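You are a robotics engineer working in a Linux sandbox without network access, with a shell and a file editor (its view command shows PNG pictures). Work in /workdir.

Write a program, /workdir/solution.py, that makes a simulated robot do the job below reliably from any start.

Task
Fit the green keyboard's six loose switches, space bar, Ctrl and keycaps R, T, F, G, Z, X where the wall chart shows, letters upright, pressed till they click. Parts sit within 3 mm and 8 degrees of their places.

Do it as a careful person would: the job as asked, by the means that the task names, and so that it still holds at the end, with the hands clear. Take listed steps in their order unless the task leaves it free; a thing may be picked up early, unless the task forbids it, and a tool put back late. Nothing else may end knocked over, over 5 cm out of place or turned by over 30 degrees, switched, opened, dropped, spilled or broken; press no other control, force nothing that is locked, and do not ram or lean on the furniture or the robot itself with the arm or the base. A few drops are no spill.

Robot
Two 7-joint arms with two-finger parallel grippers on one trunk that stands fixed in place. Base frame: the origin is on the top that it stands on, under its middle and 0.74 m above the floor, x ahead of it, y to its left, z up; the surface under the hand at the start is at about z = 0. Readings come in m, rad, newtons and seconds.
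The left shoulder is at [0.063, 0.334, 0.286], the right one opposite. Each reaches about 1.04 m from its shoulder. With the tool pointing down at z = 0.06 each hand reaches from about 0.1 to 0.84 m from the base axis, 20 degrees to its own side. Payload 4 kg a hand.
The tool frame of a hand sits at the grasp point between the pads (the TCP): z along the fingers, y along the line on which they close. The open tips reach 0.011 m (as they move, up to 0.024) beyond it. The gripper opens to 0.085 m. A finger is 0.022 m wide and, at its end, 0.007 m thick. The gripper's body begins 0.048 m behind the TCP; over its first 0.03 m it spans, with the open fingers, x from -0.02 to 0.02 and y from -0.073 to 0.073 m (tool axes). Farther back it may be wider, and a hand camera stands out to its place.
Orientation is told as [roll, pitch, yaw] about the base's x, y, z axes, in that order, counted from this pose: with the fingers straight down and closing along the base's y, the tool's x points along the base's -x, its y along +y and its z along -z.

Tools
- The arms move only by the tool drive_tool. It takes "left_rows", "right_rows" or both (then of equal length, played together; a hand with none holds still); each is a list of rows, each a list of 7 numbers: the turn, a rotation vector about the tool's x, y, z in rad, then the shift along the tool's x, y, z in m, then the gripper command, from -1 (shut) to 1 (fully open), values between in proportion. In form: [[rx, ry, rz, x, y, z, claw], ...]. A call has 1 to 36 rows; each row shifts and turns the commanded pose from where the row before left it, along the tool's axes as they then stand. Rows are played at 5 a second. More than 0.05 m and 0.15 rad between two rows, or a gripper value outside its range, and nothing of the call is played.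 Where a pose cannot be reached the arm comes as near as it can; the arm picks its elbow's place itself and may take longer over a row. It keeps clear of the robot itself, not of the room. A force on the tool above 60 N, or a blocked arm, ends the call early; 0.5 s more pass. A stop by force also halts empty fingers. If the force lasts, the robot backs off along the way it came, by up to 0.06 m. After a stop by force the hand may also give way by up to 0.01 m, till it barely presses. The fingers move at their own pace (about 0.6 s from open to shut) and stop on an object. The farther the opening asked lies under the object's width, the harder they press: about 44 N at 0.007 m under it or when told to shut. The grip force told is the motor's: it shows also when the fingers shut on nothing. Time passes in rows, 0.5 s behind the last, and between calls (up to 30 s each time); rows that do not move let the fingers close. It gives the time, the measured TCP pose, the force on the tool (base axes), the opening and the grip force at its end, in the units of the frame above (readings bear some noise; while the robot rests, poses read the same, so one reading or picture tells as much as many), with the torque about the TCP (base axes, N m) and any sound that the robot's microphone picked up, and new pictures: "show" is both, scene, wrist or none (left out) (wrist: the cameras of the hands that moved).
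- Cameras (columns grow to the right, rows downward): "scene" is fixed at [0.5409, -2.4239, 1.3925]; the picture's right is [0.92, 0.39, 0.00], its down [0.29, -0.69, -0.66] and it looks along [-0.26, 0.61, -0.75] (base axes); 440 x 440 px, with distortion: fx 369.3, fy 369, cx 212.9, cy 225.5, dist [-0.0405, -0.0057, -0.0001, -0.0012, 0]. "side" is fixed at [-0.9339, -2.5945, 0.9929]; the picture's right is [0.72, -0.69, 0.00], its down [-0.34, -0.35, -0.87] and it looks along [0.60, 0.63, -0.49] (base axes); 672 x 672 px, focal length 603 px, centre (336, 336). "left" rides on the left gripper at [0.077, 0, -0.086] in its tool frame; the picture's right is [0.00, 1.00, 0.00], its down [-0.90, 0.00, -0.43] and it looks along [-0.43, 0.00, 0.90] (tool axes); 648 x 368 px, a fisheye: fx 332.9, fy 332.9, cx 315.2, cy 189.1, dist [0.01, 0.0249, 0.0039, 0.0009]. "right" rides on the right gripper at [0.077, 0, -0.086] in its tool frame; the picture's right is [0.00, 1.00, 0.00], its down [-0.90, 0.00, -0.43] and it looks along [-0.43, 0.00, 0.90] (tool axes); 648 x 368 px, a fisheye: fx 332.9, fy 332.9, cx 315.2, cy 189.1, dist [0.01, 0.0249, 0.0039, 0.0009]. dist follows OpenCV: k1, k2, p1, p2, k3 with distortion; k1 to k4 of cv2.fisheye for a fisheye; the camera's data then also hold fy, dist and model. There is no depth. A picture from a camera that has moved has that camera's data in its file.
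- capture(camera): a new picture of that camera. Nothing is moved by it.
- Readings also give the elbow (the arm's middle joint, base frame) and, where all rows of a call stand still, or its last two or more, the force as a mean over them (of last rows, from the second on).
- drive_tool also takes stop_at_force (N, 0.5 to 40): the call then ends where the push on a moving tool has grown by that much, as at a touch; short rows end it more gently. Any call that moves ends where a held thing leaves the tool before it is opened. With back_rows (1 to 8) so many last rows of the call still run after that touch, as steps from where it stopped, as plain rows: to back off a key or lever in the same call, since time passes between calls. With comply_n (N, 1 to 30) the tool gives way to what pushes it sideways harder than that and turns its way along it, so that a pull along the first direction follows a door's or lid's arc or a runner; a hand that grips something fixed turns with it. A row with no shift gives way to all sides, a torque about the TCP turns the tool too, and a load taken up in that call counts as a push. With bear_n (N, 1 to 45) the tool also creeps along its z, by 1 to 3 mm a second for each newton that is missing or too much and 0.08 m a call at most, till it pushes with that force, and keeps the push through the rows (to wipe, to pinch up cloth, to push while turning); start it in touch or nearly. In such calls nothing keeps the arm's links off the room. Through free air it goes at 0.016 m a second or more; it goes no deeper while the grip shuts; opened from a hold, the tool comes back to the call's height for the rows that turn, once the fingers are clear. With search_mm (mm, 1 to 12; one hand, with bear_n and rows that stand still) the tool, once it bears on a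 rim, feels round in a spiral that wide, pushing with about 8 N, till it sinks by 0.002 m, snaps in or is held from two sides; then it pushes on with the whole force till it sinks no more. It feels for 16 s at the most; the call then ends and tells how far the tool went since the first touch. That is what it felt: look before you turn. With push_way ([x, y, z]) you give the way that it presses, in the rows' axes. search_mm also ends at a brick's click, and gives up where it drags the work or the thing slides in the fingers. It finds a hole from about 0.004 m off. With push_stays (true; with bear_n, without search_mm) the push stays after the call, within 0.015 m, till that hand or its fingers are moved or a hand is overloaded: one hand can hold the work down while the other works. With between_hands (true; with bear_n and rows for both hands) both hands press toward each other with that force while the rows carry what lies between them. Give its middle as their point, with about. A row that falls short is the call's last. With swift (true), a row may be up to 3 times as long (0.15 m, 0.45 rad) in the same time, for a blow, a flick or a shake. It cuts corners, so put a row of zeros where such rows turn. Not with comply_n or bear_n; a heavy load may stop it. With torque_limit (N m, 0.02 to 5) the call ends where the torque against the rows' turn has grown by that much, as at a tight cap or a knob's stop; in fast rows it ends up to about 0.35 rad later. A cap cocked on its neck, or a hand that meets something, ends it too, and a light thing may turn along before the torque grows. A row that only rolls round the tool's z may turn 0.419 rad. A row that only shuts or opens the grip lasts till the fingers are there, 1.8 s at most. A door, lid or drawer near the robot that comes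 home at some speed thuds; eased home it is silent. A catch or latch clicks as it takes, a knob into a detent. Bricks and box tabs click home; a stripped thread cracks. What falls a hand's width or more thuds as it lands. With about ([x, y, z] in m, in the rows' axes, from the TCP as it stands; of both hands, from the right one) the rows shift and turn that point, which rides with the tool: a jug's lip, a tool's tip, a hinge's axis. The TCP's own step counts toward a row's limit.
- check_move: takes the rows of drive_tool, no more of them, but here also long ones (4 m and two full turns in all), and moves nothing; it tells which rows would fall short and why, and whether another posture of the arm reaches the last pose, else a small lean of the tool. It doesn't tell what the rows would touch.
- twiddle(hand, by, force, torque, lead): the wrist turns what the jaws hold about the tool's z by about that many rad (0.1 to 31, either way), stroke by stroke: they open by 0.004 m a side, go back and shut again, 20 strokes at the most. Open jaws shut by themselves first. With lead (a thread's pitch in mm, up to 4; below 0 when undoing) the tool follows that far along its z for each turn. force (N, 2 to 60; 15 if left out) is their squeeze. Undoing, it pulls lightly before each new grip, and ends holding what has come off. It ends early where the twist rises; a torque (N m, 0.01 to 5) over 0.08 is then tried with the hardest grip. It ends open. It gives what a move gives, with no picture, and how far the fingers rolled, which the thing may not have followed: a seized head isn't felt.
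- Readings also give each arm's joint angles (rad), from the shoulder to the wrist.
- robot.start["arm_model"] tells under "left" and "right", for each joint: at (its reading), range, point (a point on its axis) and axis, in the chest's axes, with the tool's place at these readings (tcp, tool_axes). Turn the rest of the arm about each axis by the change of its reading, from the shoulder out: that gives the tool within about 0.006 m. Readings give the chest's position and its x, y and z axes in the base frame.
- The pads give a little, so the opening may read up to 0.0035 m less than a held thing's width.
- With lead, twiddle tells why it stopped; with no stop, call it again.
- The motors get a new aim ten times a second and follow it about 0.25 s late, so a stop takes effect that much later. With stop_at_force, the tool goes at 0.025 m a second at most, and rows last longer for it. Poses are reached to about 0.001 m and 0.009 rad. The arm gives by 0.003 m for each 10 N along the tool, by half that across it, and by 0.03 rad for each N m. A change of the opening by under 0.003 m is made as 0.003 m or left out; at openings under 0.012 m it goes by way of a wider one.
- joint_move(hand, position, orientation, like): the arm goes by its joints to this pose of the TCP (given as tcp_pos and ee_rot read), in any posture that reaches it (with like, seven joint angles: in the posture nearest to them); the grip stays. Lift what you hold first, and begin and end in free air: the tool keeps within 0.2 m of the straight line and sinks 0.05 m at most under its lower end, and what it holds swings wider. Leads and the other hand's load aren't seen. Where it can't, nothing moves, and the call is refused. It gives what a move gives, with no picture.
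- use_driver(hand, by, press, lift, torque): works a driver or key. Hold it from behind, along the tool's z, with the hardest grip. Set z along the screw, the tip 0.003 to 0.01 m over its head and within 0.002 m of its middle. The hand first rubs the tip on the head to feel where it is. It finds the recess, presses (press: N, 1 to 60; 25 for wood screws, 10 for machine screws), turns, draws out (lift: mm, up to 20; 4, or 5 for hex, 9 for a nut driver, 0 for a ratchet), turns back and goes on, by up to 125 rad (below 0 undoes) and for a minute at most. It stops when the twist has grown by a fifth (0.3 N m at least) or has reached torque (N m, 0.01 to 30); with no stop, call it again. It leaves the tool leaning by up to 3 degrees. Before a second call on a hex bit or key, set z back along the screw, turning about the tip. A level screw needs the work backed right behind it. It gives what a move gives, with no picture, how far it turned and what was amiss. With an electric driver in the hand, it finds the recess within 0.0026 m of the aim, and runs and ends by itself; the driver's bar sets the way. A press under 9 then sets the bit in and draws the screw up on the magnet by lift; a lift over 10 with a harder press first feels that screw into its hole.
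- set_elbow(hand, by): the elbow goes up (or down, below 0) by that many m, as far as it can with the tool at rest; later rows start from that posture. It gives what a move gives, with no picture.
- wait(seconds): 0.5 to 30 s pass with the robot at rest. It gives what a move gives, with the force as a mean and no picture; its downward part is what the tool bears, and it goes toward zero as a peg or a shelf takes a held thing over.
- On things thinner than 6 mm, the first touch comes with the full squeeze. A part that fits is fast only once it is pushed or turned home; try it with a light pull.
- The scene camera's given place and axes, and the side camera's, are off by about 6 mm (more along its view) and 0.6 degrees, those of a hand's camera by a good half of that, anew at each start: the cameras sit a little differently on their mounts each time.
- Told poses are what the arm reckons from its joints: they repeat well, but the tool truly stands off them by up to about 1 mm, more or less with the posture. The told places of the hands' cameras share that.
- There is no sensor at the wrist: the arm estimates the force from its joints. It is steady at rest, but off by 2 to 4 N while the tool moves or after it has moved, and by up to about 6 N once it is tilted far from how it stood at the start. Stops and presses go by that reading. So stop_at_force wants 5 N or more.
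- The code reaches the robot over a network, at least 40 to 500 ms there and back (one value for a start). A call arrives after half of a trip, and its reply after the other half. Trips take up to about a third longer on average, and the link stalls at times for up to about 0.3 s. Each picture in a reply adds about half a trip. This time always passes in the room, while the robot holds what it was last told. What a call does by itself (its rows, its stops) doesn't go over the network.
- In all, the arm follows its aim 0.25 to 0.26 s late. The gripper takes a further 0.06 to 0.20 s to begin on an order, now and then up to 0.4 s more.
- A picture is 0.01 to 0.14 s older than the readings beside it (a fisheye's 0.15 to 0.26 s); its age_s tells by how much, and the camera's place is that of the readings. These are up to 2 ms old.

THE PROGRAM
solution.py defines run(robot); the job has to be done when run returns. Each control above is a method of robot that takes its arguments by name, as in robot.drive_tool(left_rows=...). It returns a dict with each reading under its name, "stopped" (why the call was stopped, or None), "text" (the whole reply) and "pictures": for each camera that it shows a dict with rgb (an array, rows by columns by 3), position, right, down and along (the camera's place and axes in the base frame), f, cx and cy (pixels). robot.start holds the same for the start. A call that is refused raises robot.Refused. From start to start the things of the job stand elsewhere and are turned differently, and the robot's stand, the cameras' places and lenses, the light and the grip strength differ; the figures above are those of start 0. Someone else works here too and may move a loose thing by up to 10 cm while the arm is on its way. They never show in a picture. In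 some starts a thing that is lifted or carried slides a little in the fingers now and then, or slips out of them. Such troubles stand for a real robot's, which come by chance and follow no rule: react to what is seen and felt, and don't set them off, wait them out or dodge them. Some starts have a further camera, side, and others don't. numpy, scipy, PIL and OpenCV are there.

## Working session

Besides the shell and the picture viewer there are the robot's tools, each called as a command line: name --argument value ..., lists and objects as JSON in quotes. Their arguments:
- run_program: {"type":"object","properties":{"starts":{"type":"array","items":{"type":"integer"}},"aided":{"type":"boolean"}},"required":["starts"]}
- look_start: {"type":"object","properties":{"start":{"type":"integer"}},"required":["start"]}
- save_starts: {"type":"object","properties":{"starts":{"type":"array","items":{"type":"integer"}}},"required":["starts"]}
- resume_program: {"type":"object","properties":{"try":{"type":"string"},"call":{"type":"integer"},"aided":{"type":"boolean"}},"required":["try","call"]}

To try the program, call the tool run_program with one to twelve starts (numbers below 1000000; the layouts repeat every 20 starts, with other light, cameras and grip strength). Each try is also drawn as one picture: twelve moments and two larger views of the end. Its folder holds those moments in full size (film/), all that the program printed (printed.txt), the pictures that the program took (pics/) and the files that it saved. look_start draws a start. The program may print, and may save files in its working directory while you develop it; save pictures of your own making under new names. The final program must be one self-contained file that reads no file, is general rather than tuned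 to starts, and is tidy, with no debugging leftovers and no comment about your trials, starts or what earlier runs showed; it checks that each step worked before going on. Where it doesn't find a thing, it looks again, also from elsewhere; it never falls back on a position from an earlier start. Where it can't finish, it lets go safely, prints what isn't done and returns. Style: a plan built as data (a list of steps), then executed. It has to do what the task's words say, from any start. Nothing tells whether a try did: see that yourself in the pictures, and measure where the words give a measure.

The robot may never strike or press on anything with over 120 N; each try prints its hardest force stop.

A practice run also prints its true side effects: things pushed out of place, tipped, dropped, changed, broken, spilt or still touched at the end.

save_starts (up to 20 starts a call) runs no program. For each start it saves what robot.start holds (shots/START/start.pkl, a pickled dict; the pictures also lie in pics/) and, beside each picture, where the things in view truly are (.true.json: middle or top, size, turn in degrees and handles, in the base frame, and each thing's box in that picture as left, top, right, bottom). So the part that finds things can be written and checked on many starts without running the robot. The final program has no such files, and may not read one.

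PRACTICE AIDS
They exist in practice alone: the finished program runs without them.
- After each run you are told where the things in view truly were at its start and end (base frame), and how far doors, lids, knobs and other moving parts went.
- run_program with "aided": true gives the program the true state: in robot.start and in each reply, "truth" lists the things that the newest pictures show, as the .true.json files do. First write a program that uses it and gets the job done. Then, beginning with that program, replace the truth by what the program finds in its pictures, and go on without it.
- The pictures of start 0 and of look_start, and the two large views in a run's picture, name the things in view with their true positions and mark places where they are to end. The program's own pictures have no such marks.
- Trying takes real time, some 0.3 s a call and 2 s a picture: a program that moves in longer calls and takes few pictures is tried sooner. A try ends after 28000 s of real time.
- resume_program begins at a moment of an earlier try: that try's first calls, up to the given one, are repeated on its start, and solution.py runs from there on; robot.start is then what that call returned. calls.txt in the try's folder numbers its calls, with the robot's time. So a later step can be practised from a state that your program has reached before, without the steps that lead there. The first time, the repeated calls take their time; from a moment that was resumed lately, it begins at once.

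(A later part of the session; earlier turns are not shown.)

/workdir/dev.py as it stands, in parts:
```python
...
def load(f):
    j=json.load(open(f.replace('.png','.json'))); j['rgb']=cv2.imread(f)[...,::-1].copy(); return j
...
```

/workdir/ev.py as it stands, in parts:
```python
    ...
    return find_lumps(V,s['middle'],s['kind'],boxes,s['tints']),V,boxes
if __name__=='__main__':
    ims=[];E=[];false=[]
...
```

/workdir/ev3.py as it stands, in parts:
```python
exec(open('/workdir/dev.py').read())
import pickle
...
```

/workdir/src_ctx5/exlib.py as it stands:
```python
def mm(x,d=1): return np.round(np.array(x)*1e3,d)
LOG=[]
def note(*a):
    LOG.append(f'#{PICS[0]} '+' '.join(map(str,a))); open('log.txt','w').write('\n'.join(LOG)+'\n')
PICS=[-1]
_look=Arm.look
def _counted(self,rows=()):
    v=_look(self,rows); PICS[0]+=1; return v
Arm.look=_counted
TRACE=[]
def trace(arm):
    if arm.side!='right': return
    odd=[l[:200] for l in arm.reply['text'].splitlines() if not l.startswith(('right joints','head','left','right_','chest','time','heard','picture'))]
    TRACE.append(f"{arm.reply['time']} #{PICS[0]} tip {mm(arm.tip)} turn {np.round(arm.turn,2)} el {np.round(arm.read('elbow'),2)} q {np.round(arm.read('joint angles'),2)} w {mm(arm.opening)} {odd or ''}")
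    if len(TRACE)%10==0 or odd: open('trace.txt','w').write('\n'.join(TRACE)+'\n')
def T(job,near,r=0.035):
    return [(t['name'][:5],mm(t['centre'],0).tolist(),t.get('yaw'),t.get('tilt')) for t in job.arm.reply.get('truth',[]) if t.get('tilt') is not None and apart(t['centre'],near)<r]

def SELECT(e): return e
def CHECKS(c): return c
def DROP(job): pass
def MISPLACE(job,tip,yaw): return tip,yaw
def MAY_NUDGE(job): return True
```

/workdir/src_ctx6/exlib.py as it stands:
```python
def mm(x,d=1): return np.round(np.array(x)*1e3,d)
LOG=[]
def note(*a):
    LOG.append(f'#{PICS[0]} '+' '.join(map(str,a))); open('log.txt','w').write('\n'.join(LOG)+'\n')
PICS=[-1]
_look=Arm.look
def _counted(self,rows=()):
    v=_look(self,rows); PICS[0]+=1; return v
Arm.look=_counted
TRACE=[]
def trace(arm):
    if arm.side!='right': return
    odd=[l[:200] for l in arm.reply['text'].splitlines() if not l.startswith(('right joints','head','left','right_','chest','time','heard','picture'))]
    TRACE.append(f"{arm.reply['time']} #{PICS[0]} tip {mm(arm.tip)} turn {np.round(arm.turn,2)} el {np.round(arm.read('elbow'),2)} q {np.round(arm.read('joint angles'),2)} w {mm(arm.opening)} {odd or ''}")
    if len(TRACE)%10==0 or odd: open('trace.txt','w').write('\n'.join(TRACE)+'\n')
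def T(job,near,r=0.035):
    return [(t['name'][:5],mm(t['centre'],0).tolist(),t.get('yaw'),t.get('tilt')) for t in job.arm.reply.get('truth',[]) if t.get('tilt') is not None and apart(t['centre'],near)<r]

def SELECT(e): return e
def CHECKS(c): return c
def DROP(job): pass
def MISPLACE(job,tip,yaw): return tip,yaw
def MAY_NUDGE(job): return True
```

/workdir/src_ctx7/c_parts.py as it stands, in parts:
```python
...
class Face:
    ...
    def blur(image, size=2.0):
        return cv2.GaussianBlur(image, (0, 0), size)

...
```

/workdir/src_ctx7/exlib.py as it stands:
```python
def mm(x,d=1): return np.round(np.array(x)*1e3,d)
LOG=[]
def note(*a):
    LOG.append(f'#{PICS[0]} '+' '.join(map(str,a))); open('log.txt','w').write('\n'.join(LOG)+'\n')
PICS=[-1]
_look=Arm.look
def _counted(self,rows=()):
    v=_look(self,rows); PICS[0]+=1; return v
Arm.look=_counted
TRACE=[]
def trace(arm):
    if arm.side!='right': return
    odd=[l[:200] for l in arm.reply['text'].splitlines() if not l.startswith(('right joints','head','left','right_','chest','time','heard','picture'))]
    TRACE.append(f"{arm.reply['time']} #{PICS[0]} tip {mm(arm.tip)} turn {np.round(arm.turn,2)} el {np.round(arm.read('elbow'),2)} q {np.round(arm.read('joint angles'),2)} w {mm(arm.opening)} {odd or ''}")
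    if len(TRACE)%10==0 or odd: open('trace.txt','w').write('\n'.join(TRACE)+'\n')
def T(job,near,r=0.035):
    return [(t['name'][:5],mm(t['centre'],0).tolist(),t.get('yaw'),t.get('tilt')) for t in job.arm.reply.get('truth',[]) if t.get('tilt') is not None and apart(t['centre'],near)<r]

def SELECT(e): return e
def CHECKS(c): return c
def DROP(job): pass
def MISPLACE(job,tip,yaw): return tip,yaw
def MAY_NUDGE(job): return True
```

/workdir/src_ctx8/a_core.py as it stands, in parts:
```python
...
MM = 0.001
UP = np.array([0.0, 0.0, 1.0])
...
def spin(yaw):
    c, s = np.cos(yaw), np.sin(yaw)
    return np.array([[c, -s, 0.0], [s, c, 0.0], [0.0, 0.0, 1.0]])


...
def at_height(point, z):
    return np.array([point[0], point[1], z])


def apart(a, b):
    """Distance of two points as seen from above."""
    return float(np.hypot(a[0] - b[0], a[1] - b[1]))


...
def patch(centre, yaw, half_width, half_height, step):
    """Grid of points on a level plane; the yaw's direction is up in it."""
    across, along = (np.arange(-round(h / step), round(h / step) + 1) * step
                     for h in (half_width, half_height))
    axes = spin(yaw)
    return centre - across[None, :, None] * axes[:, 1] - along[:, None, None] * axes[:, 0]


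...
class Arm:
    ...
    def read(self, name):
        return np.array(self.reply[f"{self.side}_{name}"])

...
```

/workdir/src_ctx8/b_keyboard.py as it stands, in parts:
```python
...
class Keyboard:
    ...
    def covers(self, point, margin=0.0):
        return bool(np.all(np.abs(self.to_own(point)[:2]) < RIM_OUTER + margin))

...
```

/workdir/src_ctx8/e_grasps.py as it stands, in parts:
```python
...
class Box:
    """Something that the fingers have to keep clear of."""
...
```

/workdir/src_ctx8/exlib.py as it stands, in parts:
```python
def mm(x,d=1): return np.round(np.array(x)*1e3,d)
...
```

View /workdir/v/a.png

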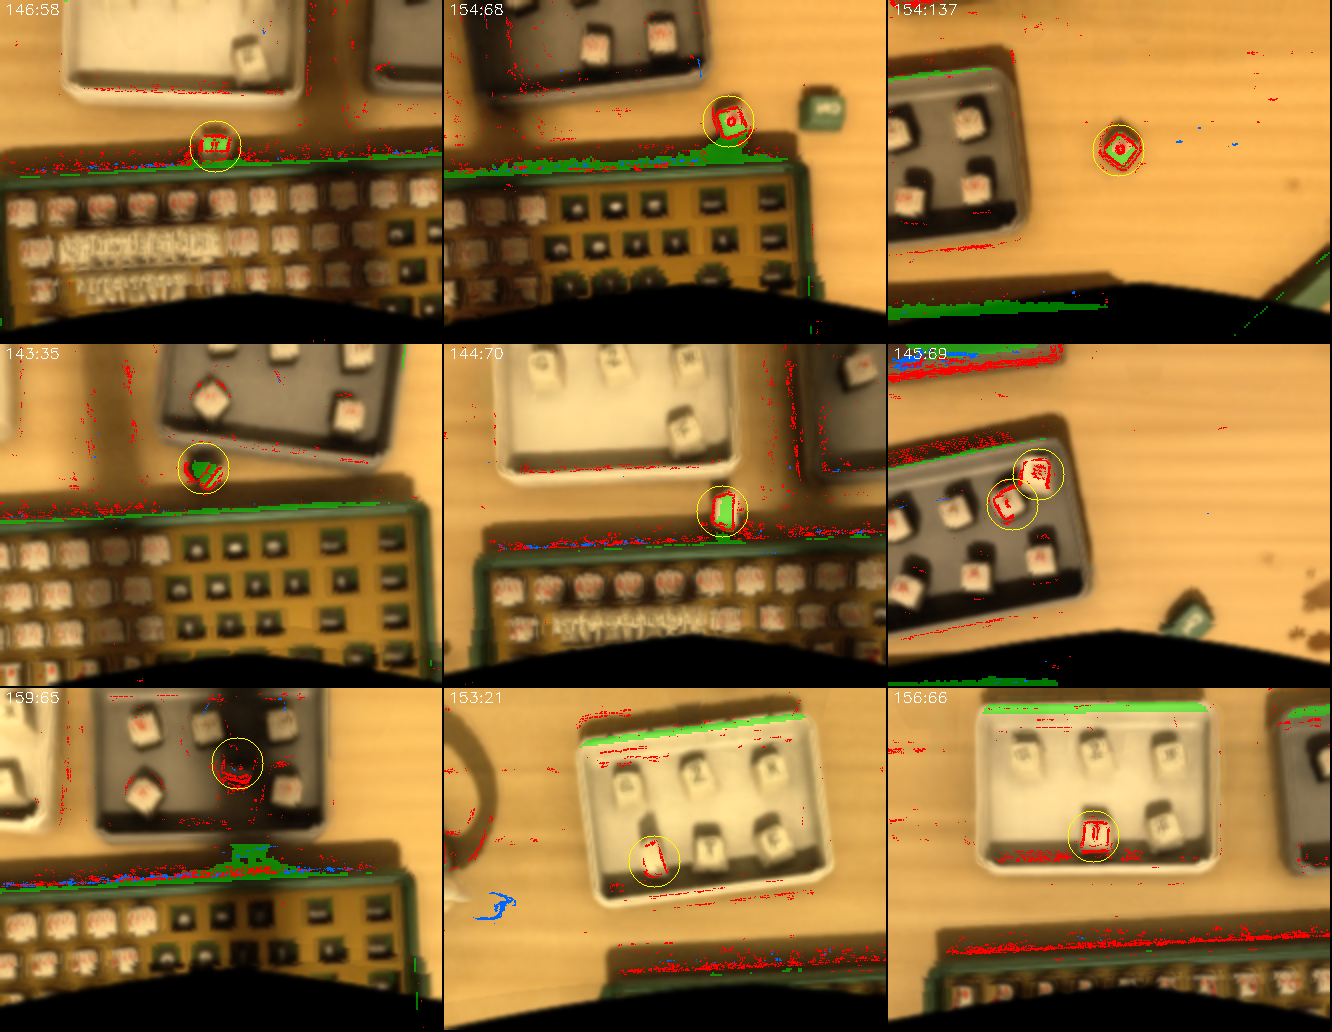

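```bash
cd /workdir && cat > ev4.py <<'E'
exec(open('/workdir/dev.py').read())
import pickle
from scipy.spatial import cKDTree
C=pickle.load(open('v/C.pkl','rb'))
GRID=patch(0*UP,0,12*MM,12*MM,MM); YAWS=np.radians(np.arange(0,90,7.5))
def detect(c,rad=1.5,zs=1.0,need=8,hullw=1.0,sup=0.8,zmax=24,dil=3,side=7.6,inner=0.35,outer=0.5,hw=0.5,ringw=1.2):
    points=patch(at_height(c['middle'],7*MM),0,0.11,0.085,MM); cl=c['cloud'].astype(float)
    key=(rad,zs)
    if key not in c:
        q=cl*[1,1,zs]; c[key]=cKDTree(q).query_ball_point(q,rad*MM,return_length=True) if len(cl) else np.zeros(0)
    ok=(c[key]>=need)&(cl[:,2]<c['g']+zmax*MM); cl=cl[ok]
    cells=np.rint((points[0,0]-cl)[:,:2]/MM); edge=np.histogram2d(*cells.T,[np.arange(n+1)-0.5 for n in c['odd'].shape])[0]>=1
    hull=cv2.morphologyEx(np.uint8((c['odd']>0.22)&(c['G']==0)),cv2.MORPH_OPEN,np.ones((5,5),np.uint8))
    marks=np.maximum(hullw*hull,cv2.dilate(np.uint8(edge),np.ones((dil,dil),np.uint8))).astype(np.float32)
    score=cv2.GaussianBlur(cv2.blur(marks,(17,17),borderType=cv2.BORDER_CONSTANT),(0,0),1.5)
    peaks=(score==ndimage.maximum_filter(score,15))&Box(c['middle'],0,(0.07,0.095)).covers(points)
    score=score-sup*cv2.dilate(score,np.uint8(np.abs(np.hypot(*np.mgrid[-20:21,-20:21])-19)<0.7))
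    e=cv2.GaussianBlur(np.float32(edge),(0,0),0.8)
    fits=[]
    for yaw in YAWS:
        r=np.abs(GRID@spin(yaw))[...,:2].max(-1)/MM
        k=np.exp(-((r-side)/ringw)**2)+inner*(r<side-1)-outer*((r>side+2)&(r<side+4.5))
        fits.append(cv2.filter2D(e,-1,np.float32(k),borderType=cv2.BORDER_CONSTANT)+hw*cv2.filter2D(np.float32(hull),-1,np.float32(np.clip(side+1-r,0,1)*(1-r/30)),borderType=cv2.BORDER_CONSTANT))
    fits=np.array(fits); out=[]
    for row,col in np.argwhere(peaks&(score>0.1)):
        near=np.linalg.norm(points-points[row,col],axis=-1)<7*MM
        k,n=np.unravel_index(fits[:,near].argmax(),(len(YAWS),near.sum())); p=points[near][n]
        h=cl[Box(p,YAWS[k],(9*MM,9*MM)).covers(cl,0),2]
        out.append((float(score[row,col]),at_height(p,np.percentile(h,80) if len(h)>20 else 0.01),YAWS[k],points[row,col]))
    return out
def evaluate(show=False,**kw):
    E=[];F=[];wins=0;tot=0;ims=[];seen=set()
    for c in C:
        L=detect(c,**kw); tr=[np.array(t[1])*MM for t in c['truth']]
        false=[l for l in L if all(apart(t,l[1])>0.016 for t in tr) and l[1][0]<0.44 and not (c['run'][-3:]=='146' and l[1][1]>0.25) and not (c['run'][-3:]=='143' and l[1][1]<-0.28)]
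        F+=[(round(l[0],2),c['run'][-3:],c['pic'],mm(l[1],0).tolist()) for l in false]
        for t in c['near']:
            p=np.array(t[1])*MM
            if t[2]==0 and t[0][:3]=='bro': continue
            l=max([l for l in L if apart(l[1],p)<0.016],key=lambda l:l[0],default=None); tot+=1
            wins+=bool(l) and l[0]>max([f[0] for f in false],default=0)
            E.append((c['run'][-3:],c['pic'],t[0][:3],t[2],l and round(apart(l[1],p)*1e3,1),l and round(l[0],2)))
    d=np.array([e[4] if e[4] is not None else 99 for e in E]); sc=np.array([e[5] or 0 for e in E]); f=np.array([x[0] for x in F])
    print(kw,'wins',wins,'/',tot,'miss',(d==99).sum(),'>4',((d>4)&(d<99)).sum(),'mean',d[d<99].mean().round(2),'true q',np.percentile(sc,[5,10,25,50]).round(2),'false>.15/.2/.3',[(f>t).sum() for t in(.15,.2,.3)],flush=True)
    if show: print([e for e in E if e[4] is None or e[4]>4 or e[5]<0.25]); print(sorted(F)[::-1][:16])
if __name__=='__main__':
    evaluate(True)
    for kw in [dict(need=4),dict(need=6),dict(need=12),dict(rad=2.0,need=12),dict(rad=2.0,need=18),dict(rad=2,zs=.5,need=20),dict(hullw=0.),dict(hullw=.5),dict(dil=5),dict(hw=0),dict(hw=.2),dict(inner=0.7),dict(outer=0),dict(sup=0.5)]: evaluate(**kw)
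E
python ev4.py
```

```text
{} wins 92 / 97 miss 4 >4 8 mean 2.01 true q [0.2  0.27 0.37 0.5 ] false>.15/.2/.3 [np.int64(611), np.int64(20), np.int64(2)]
[('143', 107, 'red', 106, 4.1, 0.47), ('145', 36, 'let', 60, 7.7, 0.47), ('145', 46, 'let', 0, 2.2, 0.22), ('145', 104, 'let', 0, 2.2, 0.12), ('154', 119, 'red', 0, 8.0, 0.34), ('158', 169, 'red', 148, 3.5, 0.23), ('158', 202, 'let', 0, 4.5, 0.54), ('158', 221, 'red', 144, 9.8, 0.34), ('158', 230, 'bro', 4, 5.6, 0.34), ('158', 252, 'red', 144, None, None), ('158', 273, 'red', 144, None, None), ('153', 95, 'red', 141, None, None), ('157', 156, 'red', 0, 9.3, 0.29), ('159', 83, 'red', 141, None, None), ('159', 134, 'let', 91, 6.7, 0.33)]
[(0.44, '159', 65, [295.0, 11.0, 20.0]), (0.37, '157', 41, [325.0, -21.0, 18.0]), (0.28, '145', 46, [407.0, -46.0, 15.0]), (0.26, '158', 202, [386.0, 340.0, 12.0]), (0.26, '158', 18, [329.0, 257.0, 29.0]), (0.25, '157', 78, [332.0, 267.0, 18.0]), (0.25, '144', 49, [376.0, 89.0, 15.0]), (0.24, '157', 131, [325.0, -28.0, 16.0]), (0.24, '143', 49, [208.0, -1.0, 6.0]), (0.23, '159', 55, [289.0, 24.0, 21.0]), (0.23, '158', 202, [363.0, 243.0, 16.0]), (0.23, '158', 47, [331.0, 211.0, 24.0]), (0.23, '146', 213, [187.0, -2.0, 4.0]), (0.23, '146', 174, [413.0, 38.0, 15.0]), (0.22, '155', 101, [290.0, 335.0, 12.0]), (0.22, '152', 73, [398.0, -43.0, 10.0])]
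{'need': 4} wins 92 / 97 miss 2 >4 11 mean 2.3 true q [0.22 0.29 0.39 0.47] false>.15/.2/.3 [np.int64(701), np.int64(64), np.int64(10)]
{'need': 6} wins 93 / 97 miss 3 >4 7 mean 2.08 true q [0.21 0.26 0.4  0.49] false>.15/.2/.3 [np.int64(645), np.int64(35), np.int64(5)]
{'need': 12} wins 91 / 97 miss 4 >4 15 mean 2.4 true q [0.14 0.19 0.35 0.5 ] false>.15/.2/.3 [np.int64(551), np.int64(8), np.int64(1)]
{'rad': 2.0, 'need': 12} wins 93 / 97 miss 3 >4 8 mean 2.06 true q [0.21 0.3  0.39 0.49] false>.15/.2/.3 [np.int64(628), np.int64(23), np.int64(5)]
{'rad': 2.0, 'need': 18} wins 92 / 97 miss 3 >4 13 mean 2.25 true q [0.16 0.23 0.36 0.48] false>.15/.2/.3 [np.int64(568), np.int64(11), np.int64(4)]
{'rad': 2, 'zs': 0.5, 'need': 20} wins 92 / 97 miss 3 >4 11 mean 2.15 true q [0.18 0.24 0.36 0.49] false>.15/.2/.3 [np.int64(578), np.int64(13), np.int64(3)]
{'hullw': 0.0} wins 92 / 97 miss 4 >4 7 mean 1.94 true q [0.17 0.25 0.33 0.46] false>.15/.2/.3 [np.int64(54), np.int64(16), np.int64(1)]
{'hullw': 0.5} wins 94 / 97 miss 2 >4 8 mean 2.04 true q [0.21 0.28 0.38 0.47] false>.15/.2/.3 [np.int64(55), np.int64(18), np.int64(1)]
{'dil': 5} wins 91 / 97 miss 3 >4 8 mean 2.03 true q [0.25 0.33 0.45 0.54] false>.15/.2/.3 [np.int64(803), np.int64(115), np.int64(21)]
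{'hw': 0} wins 93 / 97 miss 3 >4 14 mean 2.39 true q [0.21 0.27 0.37 0.5 ] false>.15/.2/.3 [np.int64(610), np.int64(20), np.int64(2)]
{'hw': 0.2} wins 93 / 97 miss 3 >4 12 mean 2.28 true q [0.21 0.27 0.37 0.5 ] false>.15/.2/.3 [np.int64(610), np.int64(20), np.int64(2)]
{'inner': 0.7} wins 93 / 97 miss 3 >4 8 mean 2.06 true q [0.21 0.27 0.37 0.5 ] false>.15/.2/.3 [np.int64(611), np.int64(20), np.int64(2)]
{'outer': 0} wins 92 / 97 miss 4 >4 11 mean 2.16 true q [0.2  0.27 0.37 0.5 ] false>.15/.2/.3 [np.int64(610), np.int64(20), np.int64(2)]
{'sup': 0.5} wins 92 / 97 miss 4 >4 8 mean 2.01 true q [0.28 0.39 0.46 0.57] false>.15/.2/.3 [np.int64(767), np.int64(631), np.int64(561)]
```

```bash
cd /workdir && grep -E " #(36|37|63|64|65|66) " runs/028_start155/trace.txt | cut -c1-260 | sed 's/el \[.*\] w/w/' | tail -16; echo; sed -n '/#190 /,$p' runs/028_start152/log.txt | cut -c1-420 | tail -14; echo; sed -n '/#62 /,/#97 /p' runs/028_start153/log.txt | cut -c1-200
```

```text
325.6 #36 tip [313.2 115.1  25.3] turn [-0.  0.  0.] w 36.0 
326.5 #36 tip [313.4 115.4  24.3] turn [-0.  0.  0.] w 36.0 
327.5 #36 tip [313.4 115.4  24.2] turn [-0.  0.  0.] w 32.9 
328.4 #36 tip [313.4 115.4  24.2] turn [-0.  0.  0.] w 28.8 
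329.4 #36 tip [313.4 115.4  24.1] turn [-0.  0.  0.] w 26.0 
330.4 #36 tip [313.4 115.3  24.1] turn [-0.  0.  0.] w 22.0 
331.3 #36 tip [313.4 115.4  24.1] turn [-0.  0.  0.] w 18.9 
332.3 #36 tip [313.3 115.9  24.5] turn [-0.  0.  0.] w 15.2 
334.5 #36 tip [312.8 116.6  26.6] turn [-0.  0.  0.] w 12.1 ['stopped in row 2 (right hand): the held thing left the tool; the commanded pose is now the measured one']
335.6 #36 tip [312.5 115.8  48.7] turn [ 0.   -0.    0.01] w 9.9 
337.8 #36 tip [360.6 109.   98.3] turn [0. 0. 0.] w 9.9 
339.4 #37 tip [350.6  39.   99.2] turn [0. 0. 0.] w 9.9 
406.5 #63 tip [ 470.8 -120.5  159.9] turn [0. 0. 0.] w 9.6 
426.4 #64 tip [ 410.1 -199.9  160. ] turn [0. 0. 0.] w 9.6 
428.6 #65 tip [ 250.3 -200.3  159.9] turn [0. 0. 0.] w 9.6 
432.2 #66 tip [250.5 170.5 158.6] turn [0. 0. 0.] w 9.6 

#196   shut [-0.4  0.4 -0. ] 12.9 20.6
#197   kb 0.31 [0.9 0.8]
#197   hold [ 0.4 -0.4 -2.9] [-0.5 -1.  -2.9] 0.5 0.005
#198   hold [ 0.4 -0.4 -2.9] [-0.8 -0.5 -2.9] 0.44 0.004
#199   hold [ 0.4 -0.4 -2.9] [-0.5 -1.2 -2.9] 0.67 0.004
#199   not sunk dz 0.3 slack [-0.5 -0.7]|0.0 0.0>-0.4 0.5 0.5|0.0 0.0>-0.5 -0.0 0.5|0.0 0.0>0.3 -0.3 -0.0|0.0 0.1>0.2 -0.2 -0.0|0.0 0.2>0.5 0.5 -0.0|0.0 0.2>0.4 -0.3 -0.0|0.0 0.2>0.6 -0.0 -0.0|0.0 0.2>0.4 -0.0 -0.0|0.0 0.2>0.1 0.1 -0.0|-0.3 -0.3>-0.3 -0.4 0.2|0.0 0.3>0.3 -0.2 0.1|0.0 0.3>0.1 -0.0 0.1|0.0 0.6>0.3 0.5 0.1|-0.2 0.2>-0.0 -0.0 -0.0|0.0 0.6>-0.2 1.0 0.2|0.1 -0.7>0.1 -0.7 0.1
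#200   kb 0.31 [-0.1  0.2]
#200   hold [ 0.4 -0.  -2.9] [-0.2 -1.  -2.9] 0.58 -0.011
#201   hold [ 0.4 -0.  -2.9] [-0.9 -0.7 -2.9] 0.58 -0.005
#202   hold [ 0.4 -0.  -2.9] [-0.4 -1.1 -2.9] 0.78 -0.036
#202   not sunk dz 0.4 slack [ 0.2 -0.1]|0.0 0.0>-0.5 -0.2 0.0|0.0 0.0>0.5 0.1 0.1|0.0 0.0>0.1 0.0 0.1|-0.2 0.3>0.1 -0.0 0.1|-0.2 0.3>0.5 0.1 0.1|-0.2 0.3>-0.4 0.1 0.2|0.0 -0.5>0.5 -0.6 -0.0|0.0 -0.5>0.4 -0.9 -0.0|0.0 -0.4>-0.0 -0.5 0.0|0.0 0.5>0.2 0.7 0.1|0.0 0.5>-0.2 0.4 0.1|0.3 0.5>0.8 -0.2 0.0|0.3 0.5>0.3 0.5 0.2|-0.5 -0.7>-0.0 -1.3 0.2|-0.5 -0.7>-0.3 -1.0 0.1|-0.4 -0.4>-0.3 -0.9 0.1
#202 TROUBLE the switch does not sink into the socket of - [266.9  25.6  22.1] 
#202   down [-0.2 -0.   0.1] True
#202 RESULT fit the red switch on - FAILED 3

#62   upright? [345.4  14.6  10.8] None [('red k', [344.0, 14.0, 8.0], 77.0, 141)]
#62  salvage [345.4  14.6  15. ] 3.14 [ 8.5 10.7] [348.4  14.6   1.2] [('red k', [344.0, 14.0, 8.0], 77.0, 141)]
#64   grab [-0.2 -0.1  0.3] [-0.  0.  0.] 37.3 17.0 True
#64   down [-0.3 -0.  -0.9] True
#65   lump [432.  -81.2   6. ] 2.5 0.6 -2.84
#65   upright? [431.3 -81.4  10.8] None [('red k', [431.0, -82.0, 8.0], 53.0, 141)]
#65 TROUBLE the right arm stopped: stopped in row 2 (right hand): the held thing left the tool; the commanded pose is now the measured one [432.4 -81.1   1.9] 
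#65 == red - 2 699.2
#72  lumps [431. -81.  11.] [] [('red k', [436.0, -12.0, 106.0], 141)]
#79  lumps [311. -81.  11.] [] [('red k', [316.0, -13.0, 106.0], 141)]
#86  lumps [ 431. -251.   11.] [] [('red k', [475.0, -197.0, 107.0], 141)]
#87  seen red ('red', 0.92)
#87  pick red turn -0.0 clear 1.5 [ 4.2 -2.7 -2.9]
#88   in [-0.6  0.5  1. ] [-0.6 -0.  -0. ] 1.9
#88   shut [-0.5  0.   0.1] 16.1 22.5
#88 TROUBLE the jaws did not close on the part [388.8  52.6  12.8] 
#88 == red - 3 781.9
#95  lumps [385.  55.  15.] [([388.0, 53.0, 16.0], 0.51)] [('red k', [382.0, 57.0, 10.0], 0), ('red k', [397.0, 46.0, 12.0], 141)]
#96  salvage [387.7  53.   16.5] 1.57 [10.7 10.7] [387.7  53.   13.2] [('red k', [382.0, 57.0, 10.0], -123.0, 0), ('red k', [397.0, 46.0, 12.0], 140.0, 141), ('red k', [420.0, 57.0, 10.0], -69.0, 0)]
#98   grab [-0.1  0.4  1.5] [-180.    0.    0.] 31.3 15.5 True
#98   down [0.9 0.3 9.2] True
#99   lump [419.1 -73.5   6. ] 2.27 0.1 -2.86
#99   upright? [418.6 -73.9  10.8] None [('red k', [418.0, -75.0, 8.0], -49.0, 141)]
#99   grab [0.2 0.2 1.1] [-140.    0.    0.] 32.0 16.7 True
#99   down [ 0.4 -0.  -0.3] True
#99   grab [ 0.8 -0.8 -0.5] [-37.  49.   0.] 28.0 15.5 True
#99   down [ 0.   0.1 -0.3] True
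#100   lump [423.2 -91.2   6. ] 1.57 2.0 -2.47
#100   upright? [422.7 -91.1  10.8] None [('red k', [423.0, -91.0, 8.0], -37.0, 106)]
#100   grab [ 0.2 -0.3 -0.1] [-180.    0.    0.] 32.0 16.7 True
#100   down [-0.1 -0.  -0.1] True
#100   grab [ 0.3 -0.1  0.1] [-37.  49.   0.] 28.0 17.0 True
#100   down [ 0.2 -0.2  0.2] True
#101   lump [430.5 -87.    6. ] 2.36 2.1 -0.84
#101   upright? [429.7 -87.   10.8] None [('red k', [429.0, -88.0, 8.0], 140.0, 106)]
#101   grab [ 0.2  0.2 -0.7] [-45.   0.   0.] 32.0 15.5 True
#101   down [ 0.   0.1 -0.4] True
#101   grab [ 0.4  0.3 -0.6] [-37.  49.   0.] 28.0 15.5 True
#101   down [ 0.2  0.  -0.1] True
#102   lump [425.7 -85.8   6. ] 1.03 0.3 -3.05
#102   upright? [425.  -85.8  10.8] ('red', 0.85) [('red k', [425.0, -86.0, 6.0], -122.0, 0)]
#103  seen red ('red', 0.82)
#103  pick red turn -90.0 clear 8.6 [ 0.   0.  -2.9]
#104   in [0.  0.3 0.1] [-0.1  0.4 -0. ] 0.1
#104   shut [-0.1  0.4 -0. ] 12.7 18.4
#105   kb 0.3 [-0.7  0.1]
#105   hold [ 0.1 -0.4 -2.9] [-0.8 -0.2 -2.9] 0.64 -0.005
#106   hold [ 0.1 -0.4 -2.9] [ 0.1 -1.  -2.9] 0.61 -0.028
#107   hold [ 0.1 -0.4 -2.9] [-0.2 -0.9 -2.9] 0.64 0.001
#107   sunk 1 dz 0.1 slack [-0.1  0.2]|0.0 0.0>0.4 0.1 -1.6
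#108   kb 0.29 [0.8 0.5]
#108   on key ('red', 0.83, [-0.4, 0.1], 1.9)
#108   press heard: clickheard: snap [(6.3, 4.8), (6.1, 11.4), (5.3, 15.4)]
#108 RESULT fit the red switch on - ok 4
#108 == T T 0 1135.9
#109  seen T ('T', 0.96)
#109  pick T turn -0.0 clear 2.1 [ 0.   0.  -4.2]
#110   in [ 0.1  0.2 -0.4] [-0.3 -0.3  1. ] 0.5
#110   shut [-0.3 -0.3  1. ] 16.1 17.5
#110 DROPPED 0.52 [338.8 165.2  41.2]
#110 TROUBLE dropped [338.8 165.2  41.2] 
#110 == T T 1 1164.8
#117  lumps [339. 165.  41.] [([353.0, 164.0, 17.0], 0.4)] [('red k', [381.0, 52.0, 10.0], 0), ('lette', [350.0, 164.0, 8.0], 90)]
#118   upright? [352.8 164.2   9.6] None [('lette', [350.0, 164.0, 8.0], -91.0, 90)]
#118  salvage [352.8 164.2  16.5] 1.57 [6. 6.] [352.8 164.2   1.2] [('lette', [350.0, 164.0, 8.0], -91.0, 90)]
#120   grab [-0.2  0.1 -0.5] [-0.  0.  0.] 28.0 16.1 True
#120   down [0.1 0.2 0.3] True
#121   lump [428.4 -80.9   6. ] 2.48 6.2 3.14
#121   upright? [427.8 -81.    9.6] None [('lette', [427.0, -82.0, 8.0], -128.0, 90)]
#121   grab [-0.3  0.5 -0.6] [-38.   0.   0.] 32.0 16.1 True
#121   down [-0.4  0.1 -0.2] True
#121   grab [ 0.3  0.1 -0.2] [-37.  49.   0.] 28.0 16.1 True
#121   down [ 0.7 -0.3 -0.6] True
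#122   lump [424.4 -88.7   6. ] 0.93 0.0 -2.88
#122   upright? [424.  -88.5   9.6] ('T', 0.97) [('lette', [423.0, -89.0, 5.0], 143.0, 180)]
#123   grab [ 0.2 -0.1 -0.7] [-127.    0.    0.] 32.0 16.1 True
#123   down [-0.5 -0.  -0.5] True
#123   grab [ 0.1  0.4 -0.6] [-37.  49.   0.] 28.0 16.1 True
#123   down [-0.   0.2  0.4] True
#124   lump [424.1 -87.7   6. ] 0.95 5.4 -2.86
#124   upright? [423.6 -87.6   9.6] None [('lette', [422.0, -89.0, 8.0], 144.0, 90)]
#124   grab [ 0.2  0.2 -0.5] [-126.    0.    0.] 32.0 16.1 True
#124   down [ 0.1  0.3 -0.6] True
#124   grab [-0.   0.1 -0.4] [-37.  49.   0.] 28.0 16.1 True
#124   down [ 0.1 -0.2 -0.2] True
#125   lump [421.3 -89.1   6. ] 2.5 0.3 2.88
#125   upright? [420.9 -88.9   9.6] ('T', 0.97) [('lette', [422.0, -90.0, 5.0], 143.0, 0)]
#126  seen T ('T', 0.97)
#126  pick T turn -90.0 clear 6.1 [ 0.   0.  -4.2]
#127   in [ 0.6 -0.3 -0.1] [0.8 0.1 0.7] 0.4
#127   shut [ 0.8 -0.1  0.7] 16.1 17.4
#128   kb 0.21 [-0.2 -0.8]
#128   hold [-0.8  0.1 -4.9] [-0.7 -0.1 -4.9] 0.84 0.013
#128   set [-0.6  0.2  0.4] -0.1
#129   kb 0.31 [-0.   0.2]
#129   on key ('T', 0.95, [-0.3, -0.1], -0.1)
#129   press heard: snap [(16.5, 4.2), (16.3, 8.9), (16.1, 12.6), (15.2, 16.0)]
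#129 RESULT fit the T keycap ok 2
```

```bash
cd /workdir && ls -la src && wc -l src/* && cat mk.sh && cat src/a_core.py
```

```text
total 140
drwxr-xr-x  2 agent agent  4096 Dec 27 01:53 .
drwxr-xr-x 14 agent agent  4096 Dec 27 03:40 ..
-rw-r--r--  1 agent agent 13553 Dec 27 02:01 a_core.py
-rw-r--r--  1 agent agent 11489 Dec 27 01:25 b_keyboard.py
-rw-r--r--  1 agent agent 14379 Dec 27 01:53 c_parts.py
-rw-r--r--  1 agent agent  2924 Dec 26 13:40 d_chart.py
-rw-r--r--  1 agent agent  8738 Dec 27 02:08 e_grasps.py
-rw-r--r--  1 agent agent  5529 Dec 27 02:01 e_strays.py
-rw-r--r--  1 agent agent    14 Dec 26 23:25 ex.py
-rw-r--r--  1 agent agent  1547 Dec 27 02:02 ex_drop.py
-rw-r--r--  1 agent agent  2927 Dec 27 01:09 ex_scan.py
-rw-r--r--  1 agent agent  1861 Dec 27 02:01 exlib.py
-rw-r--r--  1 agent agent 42148 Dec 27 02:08 f_job.py
-rw-r--r--  1 agent agent  2342 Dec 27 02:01 g_plan.py
   310 src/a_core.py
   237 src/b_keyboard.py
   297 src/c_parts.py
    55 src/d_chart.py
   176 src/e_grasps.py
    93 src/e_strays.py
     1 src/ex.py
    32 src/ex_drop.py
    49 src/ex_scan.py
    31 src/exlib.py
   764 src/f_job.py
    57 src/g_plan.py
  2102 total
if [ "$1" = final ]; then cat src/[a-h]_*.py | grep -v '# dbg$' > solution.py
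else cat src/[a-h]_*.py src/exlib.py src/${1:-ex}.py > solution.py; fi
python -c "import solution"
"""Fit the loose switches and keycaps to the keyboard as the wall chart shows.

The right hand does the work and its camera does the measuring; the left hand is
parked.  Lengths are in metres and angles in radians, in the robot's base frame.
"""
from contextlib import suppress
from dataclasses import dataclass, field, replace
from itertools import cycle, product
from typing import Callable

import cv2
import numpy as np
from scipy import ndimage
from scipy.optimize import least_squares
from scipy.spatial.transform import Rotation

MM = 0.001
UP = np.array([0.0, 0.0, 1.0])
DOWN = np.diag([-1.0, 1.0, -1.0])
TIP = 24 * MM                                # fingertips beyond the TCP, jaws nearly shut
WRIST = 0.334                                # from the wrist to the fingertips
SHOULDER = np.array([0.063, -0.334, 0.286])  # the right one
REACH = (0.258, 0.715)                       # of the wrist from the shoulder, with the elbow free of its stops
OPEN_PLACE = np.array([0.42, -0.18, 0.1])    # where the right hand can turn every way
SAFE_HEIGHT = 50 * MM                        # of the fingertips; whatever they hold clears the keycaps
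CAMERA_MOUNT = np.array([0.077, 0.0, -0.086])
CAMERA_AXES = Rotation.from_rotvec([0, -0.4445, 0]).as_matrix() @ np.array(
    [[0.0, -1.0, 0.0], [1.0, 0.0, 0.0], [0.0, 0.0, 1.0]])


class Trouble(Exception):
    """A step did not work out."""


class Missing(Trouble):
    """A part has been sought everywhere in vain."""


def spin(yaw):
    c, s = np.cos(yaw), np.sin(yaw)
    return np.array([[c, -s, 0.0], [s, c, 0.0], [0.0, 0.0, 1.0]])


def attitude(yaw=0.0, pitch=0.0, roll=0.0):
    """Tool axes for an orientation as the robot tells it."""
    return Rotation.from_euler("xyz", [roll, pitch, yaw]).as_matrix() @ DOWN


def full_turn(turn):
    """[yaw, lean, roll] of a turn that may be given as a yaw alone."""
    return np.array([turn, 0.0, 0.0] if np.isscalar(turn) else turn, float)


def wrap(angle, period=2 * np.pi):
    return (angle + period / 2) % period - period / 2


def at_height(point, z):
    return np.array([point[0], point[1], z])


def apart(a, b):
    """Distance of two points as seen from above."""
    return float(np.hypot(a[0] - b[0], a[1] - b[1]))


def bearing(point):
    """Direction of a point from the right shoulder."""
    return float(np.arctan2(*(point - SHOULDER)[1::-1]))


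def wrist_allows(point, yaw):
    """Whether the right wrist has that yaw in its range at a point."""
    return -5.7 < yaw - bearing(point) < -0.3


def stretch(tip, turn=0.0):
    """How far the right wrist is from its shoulder in a pose."""
    return np.linalg.norm(tip - WRIST * attitude(*full_turn(turn))[:, 2] - SHOULDER)


def within_reach(tip, turn):
    """Whether the right arm can stretch, fold and twist for a pose, with its camera clear of the left arm's foot."""
    axes = attitude(*full_turn(turn))
    return (REACH[0] < stretch(tip, turn) < REACH[1] and wrist_allows(tip - WRIST * axes[:, 2], full_turn(turn)[0])
            and apart(tip + axes @ CAMERA_MOUNT, SHOULDER * [1, -1, 1]) > 0.085)


# ---------------------------------------------------------------- pictures

class View:
    """A picture of a hand's fisheye camera, with the camera's pose."""

    GRIPPER = np.array([[262, 208], [364, 208], [398, 262], [470, 300], [535, 368],
                        [90, 368], [155, 300], [228, 262]], np.int32)

    def __init__(self, picture, mount_error=np.zeros(6)):
        self.picture = picture
        self.rgb = picture["rgb"].astype(np.float32)
        axes = np.column_stack([picture["right"], picture["down"], picture["along"]])
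        self.told_axes = Rotation.from_matrix(axes).as_matrix()
        self.told_place = np.array(picture["position"])
        self.tool_axes = self.told_axes @ CAMERA_AXES.T
        self.tcp = self.told_place - self.tool_axes @ CAMERA_MOUNT
        self.tip = self.tcp + TIP * self.tool_axes[:, 2]
        self.yaw = np.arctan2(-self.tool_axes[0, 1], self.tool_axes[1, 1])
        self.free = np.zeros(self.rgb.shape[:2], np.uint8)
        self.free[3:-3, 3:-3] = 1
        cv2.fillPoly(self.free, [self.GRIPPER], 0)
        self.correct(mount_error)

    def correct(self, mount_error):
        self.axes = self.told_axes @ Rotation.from_rotvec(mount_error[3:]).as_matrix()
        self.place = self.told_place + self.told_axes @ mount_error[:3]
        return self

    def project(self, points):
        pic, k = self.picture, self.picture["dist"]
        local = (points - self.place) @ self.axes
        radius = np.hypot(local[..., 0], local[..., 1]) + 1e-12
        angle = np.arctan2(radius, local[..., 2])
        a2 = angle * angle
        scale = angle * (1 + a2 * (k[0] + a2 * (k[1] + a2 * (k[2] + a2 * k[3])))) / radius
        return np.stack([pic["f"] * local[..., 0] * scale + pic["cx"],
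                         pic["fy"] * local[..., 1] * scale + pic["cy"]], -1)

    def on_level(self, point, z):
        """The point at height z that is seen in line with the given one."""
        ray = point - self.place
        return self.place + ray * (z - self.place[2]) / ray[..., 2:]

    def sample(self, points):
        """Colours at a 2-D array of points."""
        pixels = self.project(points).astype(np.float32)
        return np.maximum(cv2.remap(self.rgb, pixels, None, cv2.INTER_CUBIC), 0)

    def shows(self, points):
        """Which points lie in the picture and clear of the gripper."""
        pixels = np.rint(self.project(points)).astype(int)
        rows, columns = self.free.shape
        return self.free[np.clip(pixels[..., 1], 0, rows - 1),
                         np.clip(pixels[..., 0], 0, columns - 1)] > 0


def patch(centre, yaw, half_width, half_height, step):
    """Grid of points on a level plane; the yaw's direction is up in it."""
    across, along = (np.arange(-round(h / step), round(h / step) + 1) * step
                     for h in (half_width, half_height))
    axes = spin(yaw)
    return centre - across[None, :, None] * axes[:, 1] - along[:, None, None] * axes[:, 0]


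# ---------------------------------------------------------------- motion

class Arm:
    """Moves one hand's fingertips to absolute poses: a point and [yaw, lean, roll]."""

    def __init__(self, robot, side):
        self.robot, self.side = robot, side
        self.mount_error = np.zeros(6)
        self.claw, self.turn = 1.0, np.zeros(3)
        self.heard = ""
        self.reply = robot.start
        self.offset, self.looks = np.zeros(3), 0      # from the told TCP to the camera's idea of it
        self.resync()

    def read(self, name):
        return np.array(self.reply[f"{self.side}_{name}"])

    @property
    def axes(self):
        return attitude(*self.read("ee_rot")[::-1])

    @property
    def tip(self):
        """Where the fingertips are, in the frame of the camera's told poses."""
        return self.read("tcp_pos") + self.offset + TIP * self.axes[:, 2]

    @property
    def opening(self):
        return float(self.read("opening"))

    def resync(self):
        """Take the measured pose as the commanded one."""
        self.aim, self.trim = self.tip, np.zeros(3)
        self.turn = self.turn + wrap(self.read("ee_rot")[::-1] - self.turn)

    def row(self, start, end):
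        before, after = attitude(*start[3:]), attitude(*end[3:])
        turn = Rotation.from_matrix(before.T @ after).as_rotvec()
        shift = before.T @ (end[:3] - start[:3] - TIP * (after - before)[:, 2])
        return [*map(float, turn), *map(float, shift), self.claw]

    def rows(self, tip, turn=None, step=0.04):
        """Rows that take the fingertips along a straight line; a turn may be a yaw alone."""
        start = np.array([*self.aim, *self.turn])
        self.aim, self.turn = tip + self.trim, self.turn if turn is None else full_turn(turn)
        way = np.array([*self.aim, *self.turn]) - start
        count = int(np.ceil(max(np.linalg.norm(way[:3]) / step, np.linalg.norm(way[3:]) / 0.13, 1e-6)))
        return [self.row(start + way * k / count, start + way * (k + 1) / count) for k in range(count)]

    def call(self, control, **arguments):
        try:
            self.reply = control(**arguments)
        except self.robot.Refused as refusal:
            self.resync()
            raise Trouble(f"a move was refused: {refusal}") from None
        self.heard += " ".join(line for line in self.reply["text"].splitlines() if line.startswith("heard"))
        trace(self)  # dbg
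        if self.reply["stopped"] or "out of reach" in self.reply["text"]:
            self.resync()
            raise Trouble(f"the {self.side} arm stopped: {self.reply['stopped'] or 'a pose is out of its reach'}")

    def play(self, rows, rest=1, **options):
        rows = rows + [[0.0] * 6 + [self.claw]] * rest
        for first in range(0, len(rows), 36):
            self.call(self.robot.drive_tool, **{self.side + "_rows": rows[first:first + 36]},
                      **(options if first + 36 >= len(rows) else {}))

    def move(self, tip, turn=None, step=0.04, rest=1):
        self.play(self.rows(tip, turn, step), rest)

    def set_jaws(self, width):
        """Ask for an opening; the next rows carry the order."""
        self.claw = float(np.clip(width / 0.0425 - 1, -1, 1))

    def jaws(self, width, rest=3):
        self.set_jaws(width)
        self.play([], rest)

    def settle(self, tip, turn=None, tolerance=0.25 * MM, tries=4):
        """Move to a point in free air and take out what the joints' friction leaves."""
        self.move(tip, turn, step=0.01)
        for _ in range(tries):
            error = tip - self.tip
            if np.linalg.norm(error) < tolerance:
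                break
            self.trim = np.clip(self.trim + 0.7 * error, -1.5 * MM, 1.5 * MM)
            self.move(tip)

    def lower_to(self, tip):
        """Creep down to a point without overshooting it; tells whether it is reached."""
        self.move(tip + 0.6 * MM * UP, step=1.5 * MM)
        for _ in range(5):
            short = self.tip[2] - tip[2]
            if short < 0.15 * MM:
                break
            self.move(self.aim - self.trim - min(short, 0.5 * MM) * UP)
        return self.tip[2] < tip[2] + 0.7 * MM

    def feel_down(self, lowest):
        """From rest in free air, go down in small steps until the fingertips stop following."""
        lag = self.tip[2] - self.aim[2]
        for _ in range(20):
            if self.tip[2] < lowest + 0.4 * MM:
                break
            self.move(self.aim - self.trim - min(self.tip[2] - lowest, 1.8 * MM) * UP)
            if self.tip[2] - self.aim[2] > lag + 1.6 * MM:
                return self.move(at_height(self.aim - self.trim, self.tip[2] - lag - self.trim[2] + 0.3 * MM))

    def squeeze(self):
        """Shut the jaws in small steps until they hold something; tells whether that is as thick as a part."""
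        for width in np.arange(self.opening - 3.5 * MM, 5 * MM, -3.5 * MM):
            self.jaws(width, 2)
            if self.grips():
                self.jaws(self.opening - 3 * MM, 2)
                break
        return self.grips() and self.opening > 8 * MM

    def grips(self):
        """Whether the jaws are kept open by something between them."""
        return self.read("grip_force") > 8 and self.opening > (self.claw + 1) * 0.0425 + 0.8 * MM

    def travel(self, tip, turn, height=SAFE_HEIGHT):
        """Rows that go up, across at a safe height and down; round about, if the straight way is out of reach."""
        self.trim = np.zeros(3)
        rows = self.rows(at_height(self.aim, height), step=0.015) if self.aim[2] < height - MM else []
        over, turn = at_height(tip, max(height, tip[2])), full_turn(turn)
        way = np.linspace([*self.aim, *self.turn], [*over, *turn], 12)
        reached = [within_reach(pose[:3], pose[3:]) for pose in way]
        if reached[0] and reached[-1] and not all(reached):
            note('  detour', mm(self.aim), mm(over), self.turn.round(2), turn.round(2))  # dbg
            rows += self.rows(at_height(self.aim, max(self.aim[2], SAFE_HEIGHT)), step=0.015)
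            for step in (self.turn, self.turn[0], turn[0], turn):
                rows += self.rows(OPEN_PLACE, step, 0.03)
            rows += self.rows(at_height(over, max(over[2], SAFE_HEIGHT)), step=0.03)
        rows += self.rows(over, turn, 0.03)
        return rows + (self.rows(tip, step=0.015) if tip[2] < height else [])

    def look(self, rows=()):
        """Play rows that end in free air, and take a picture."""
        self.play(list(rows), 2, show="wrist")
        view = View(self.reply["pictures"][self.side], self.mount_error)
        self.looks += 1
        change = (view.tcp - self.read("tcp_pos") - self.offset) / self.looks
        self.offset, self.aim = self.offset + change, self.aim + change
        twist = wrap(self.read("ee_rot")[::-1] - self.turn)
        if np.linalg.norm(twist) > 0.012:
            note('off turn', twist.round(3))  # dbg
            self.turn = self.turn + 0.6 * twist
        if np.linalg.norm(self.aim - self.tip) > 2 * MM:
            self.aim, self.trim = self.tip, np.zeros(3)
        return view

    def keep_elbow_up(self):
        if self.read("elbow")[2] < 0.43 and stretch(self.tip) < 0.66:
            note('elbow', self.read("elbow"))  # dbg
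            self.move(at_height(self.aim, max(self.aim[2], SAFE_HEIGHT + 0.02)), step=0.015)
            self.call(self.robot.set_elbow, hand=self.side, by=0.15)
            note('elbow', self.read("elbow"), mm(self.aim - self.tip))  # dbg
```

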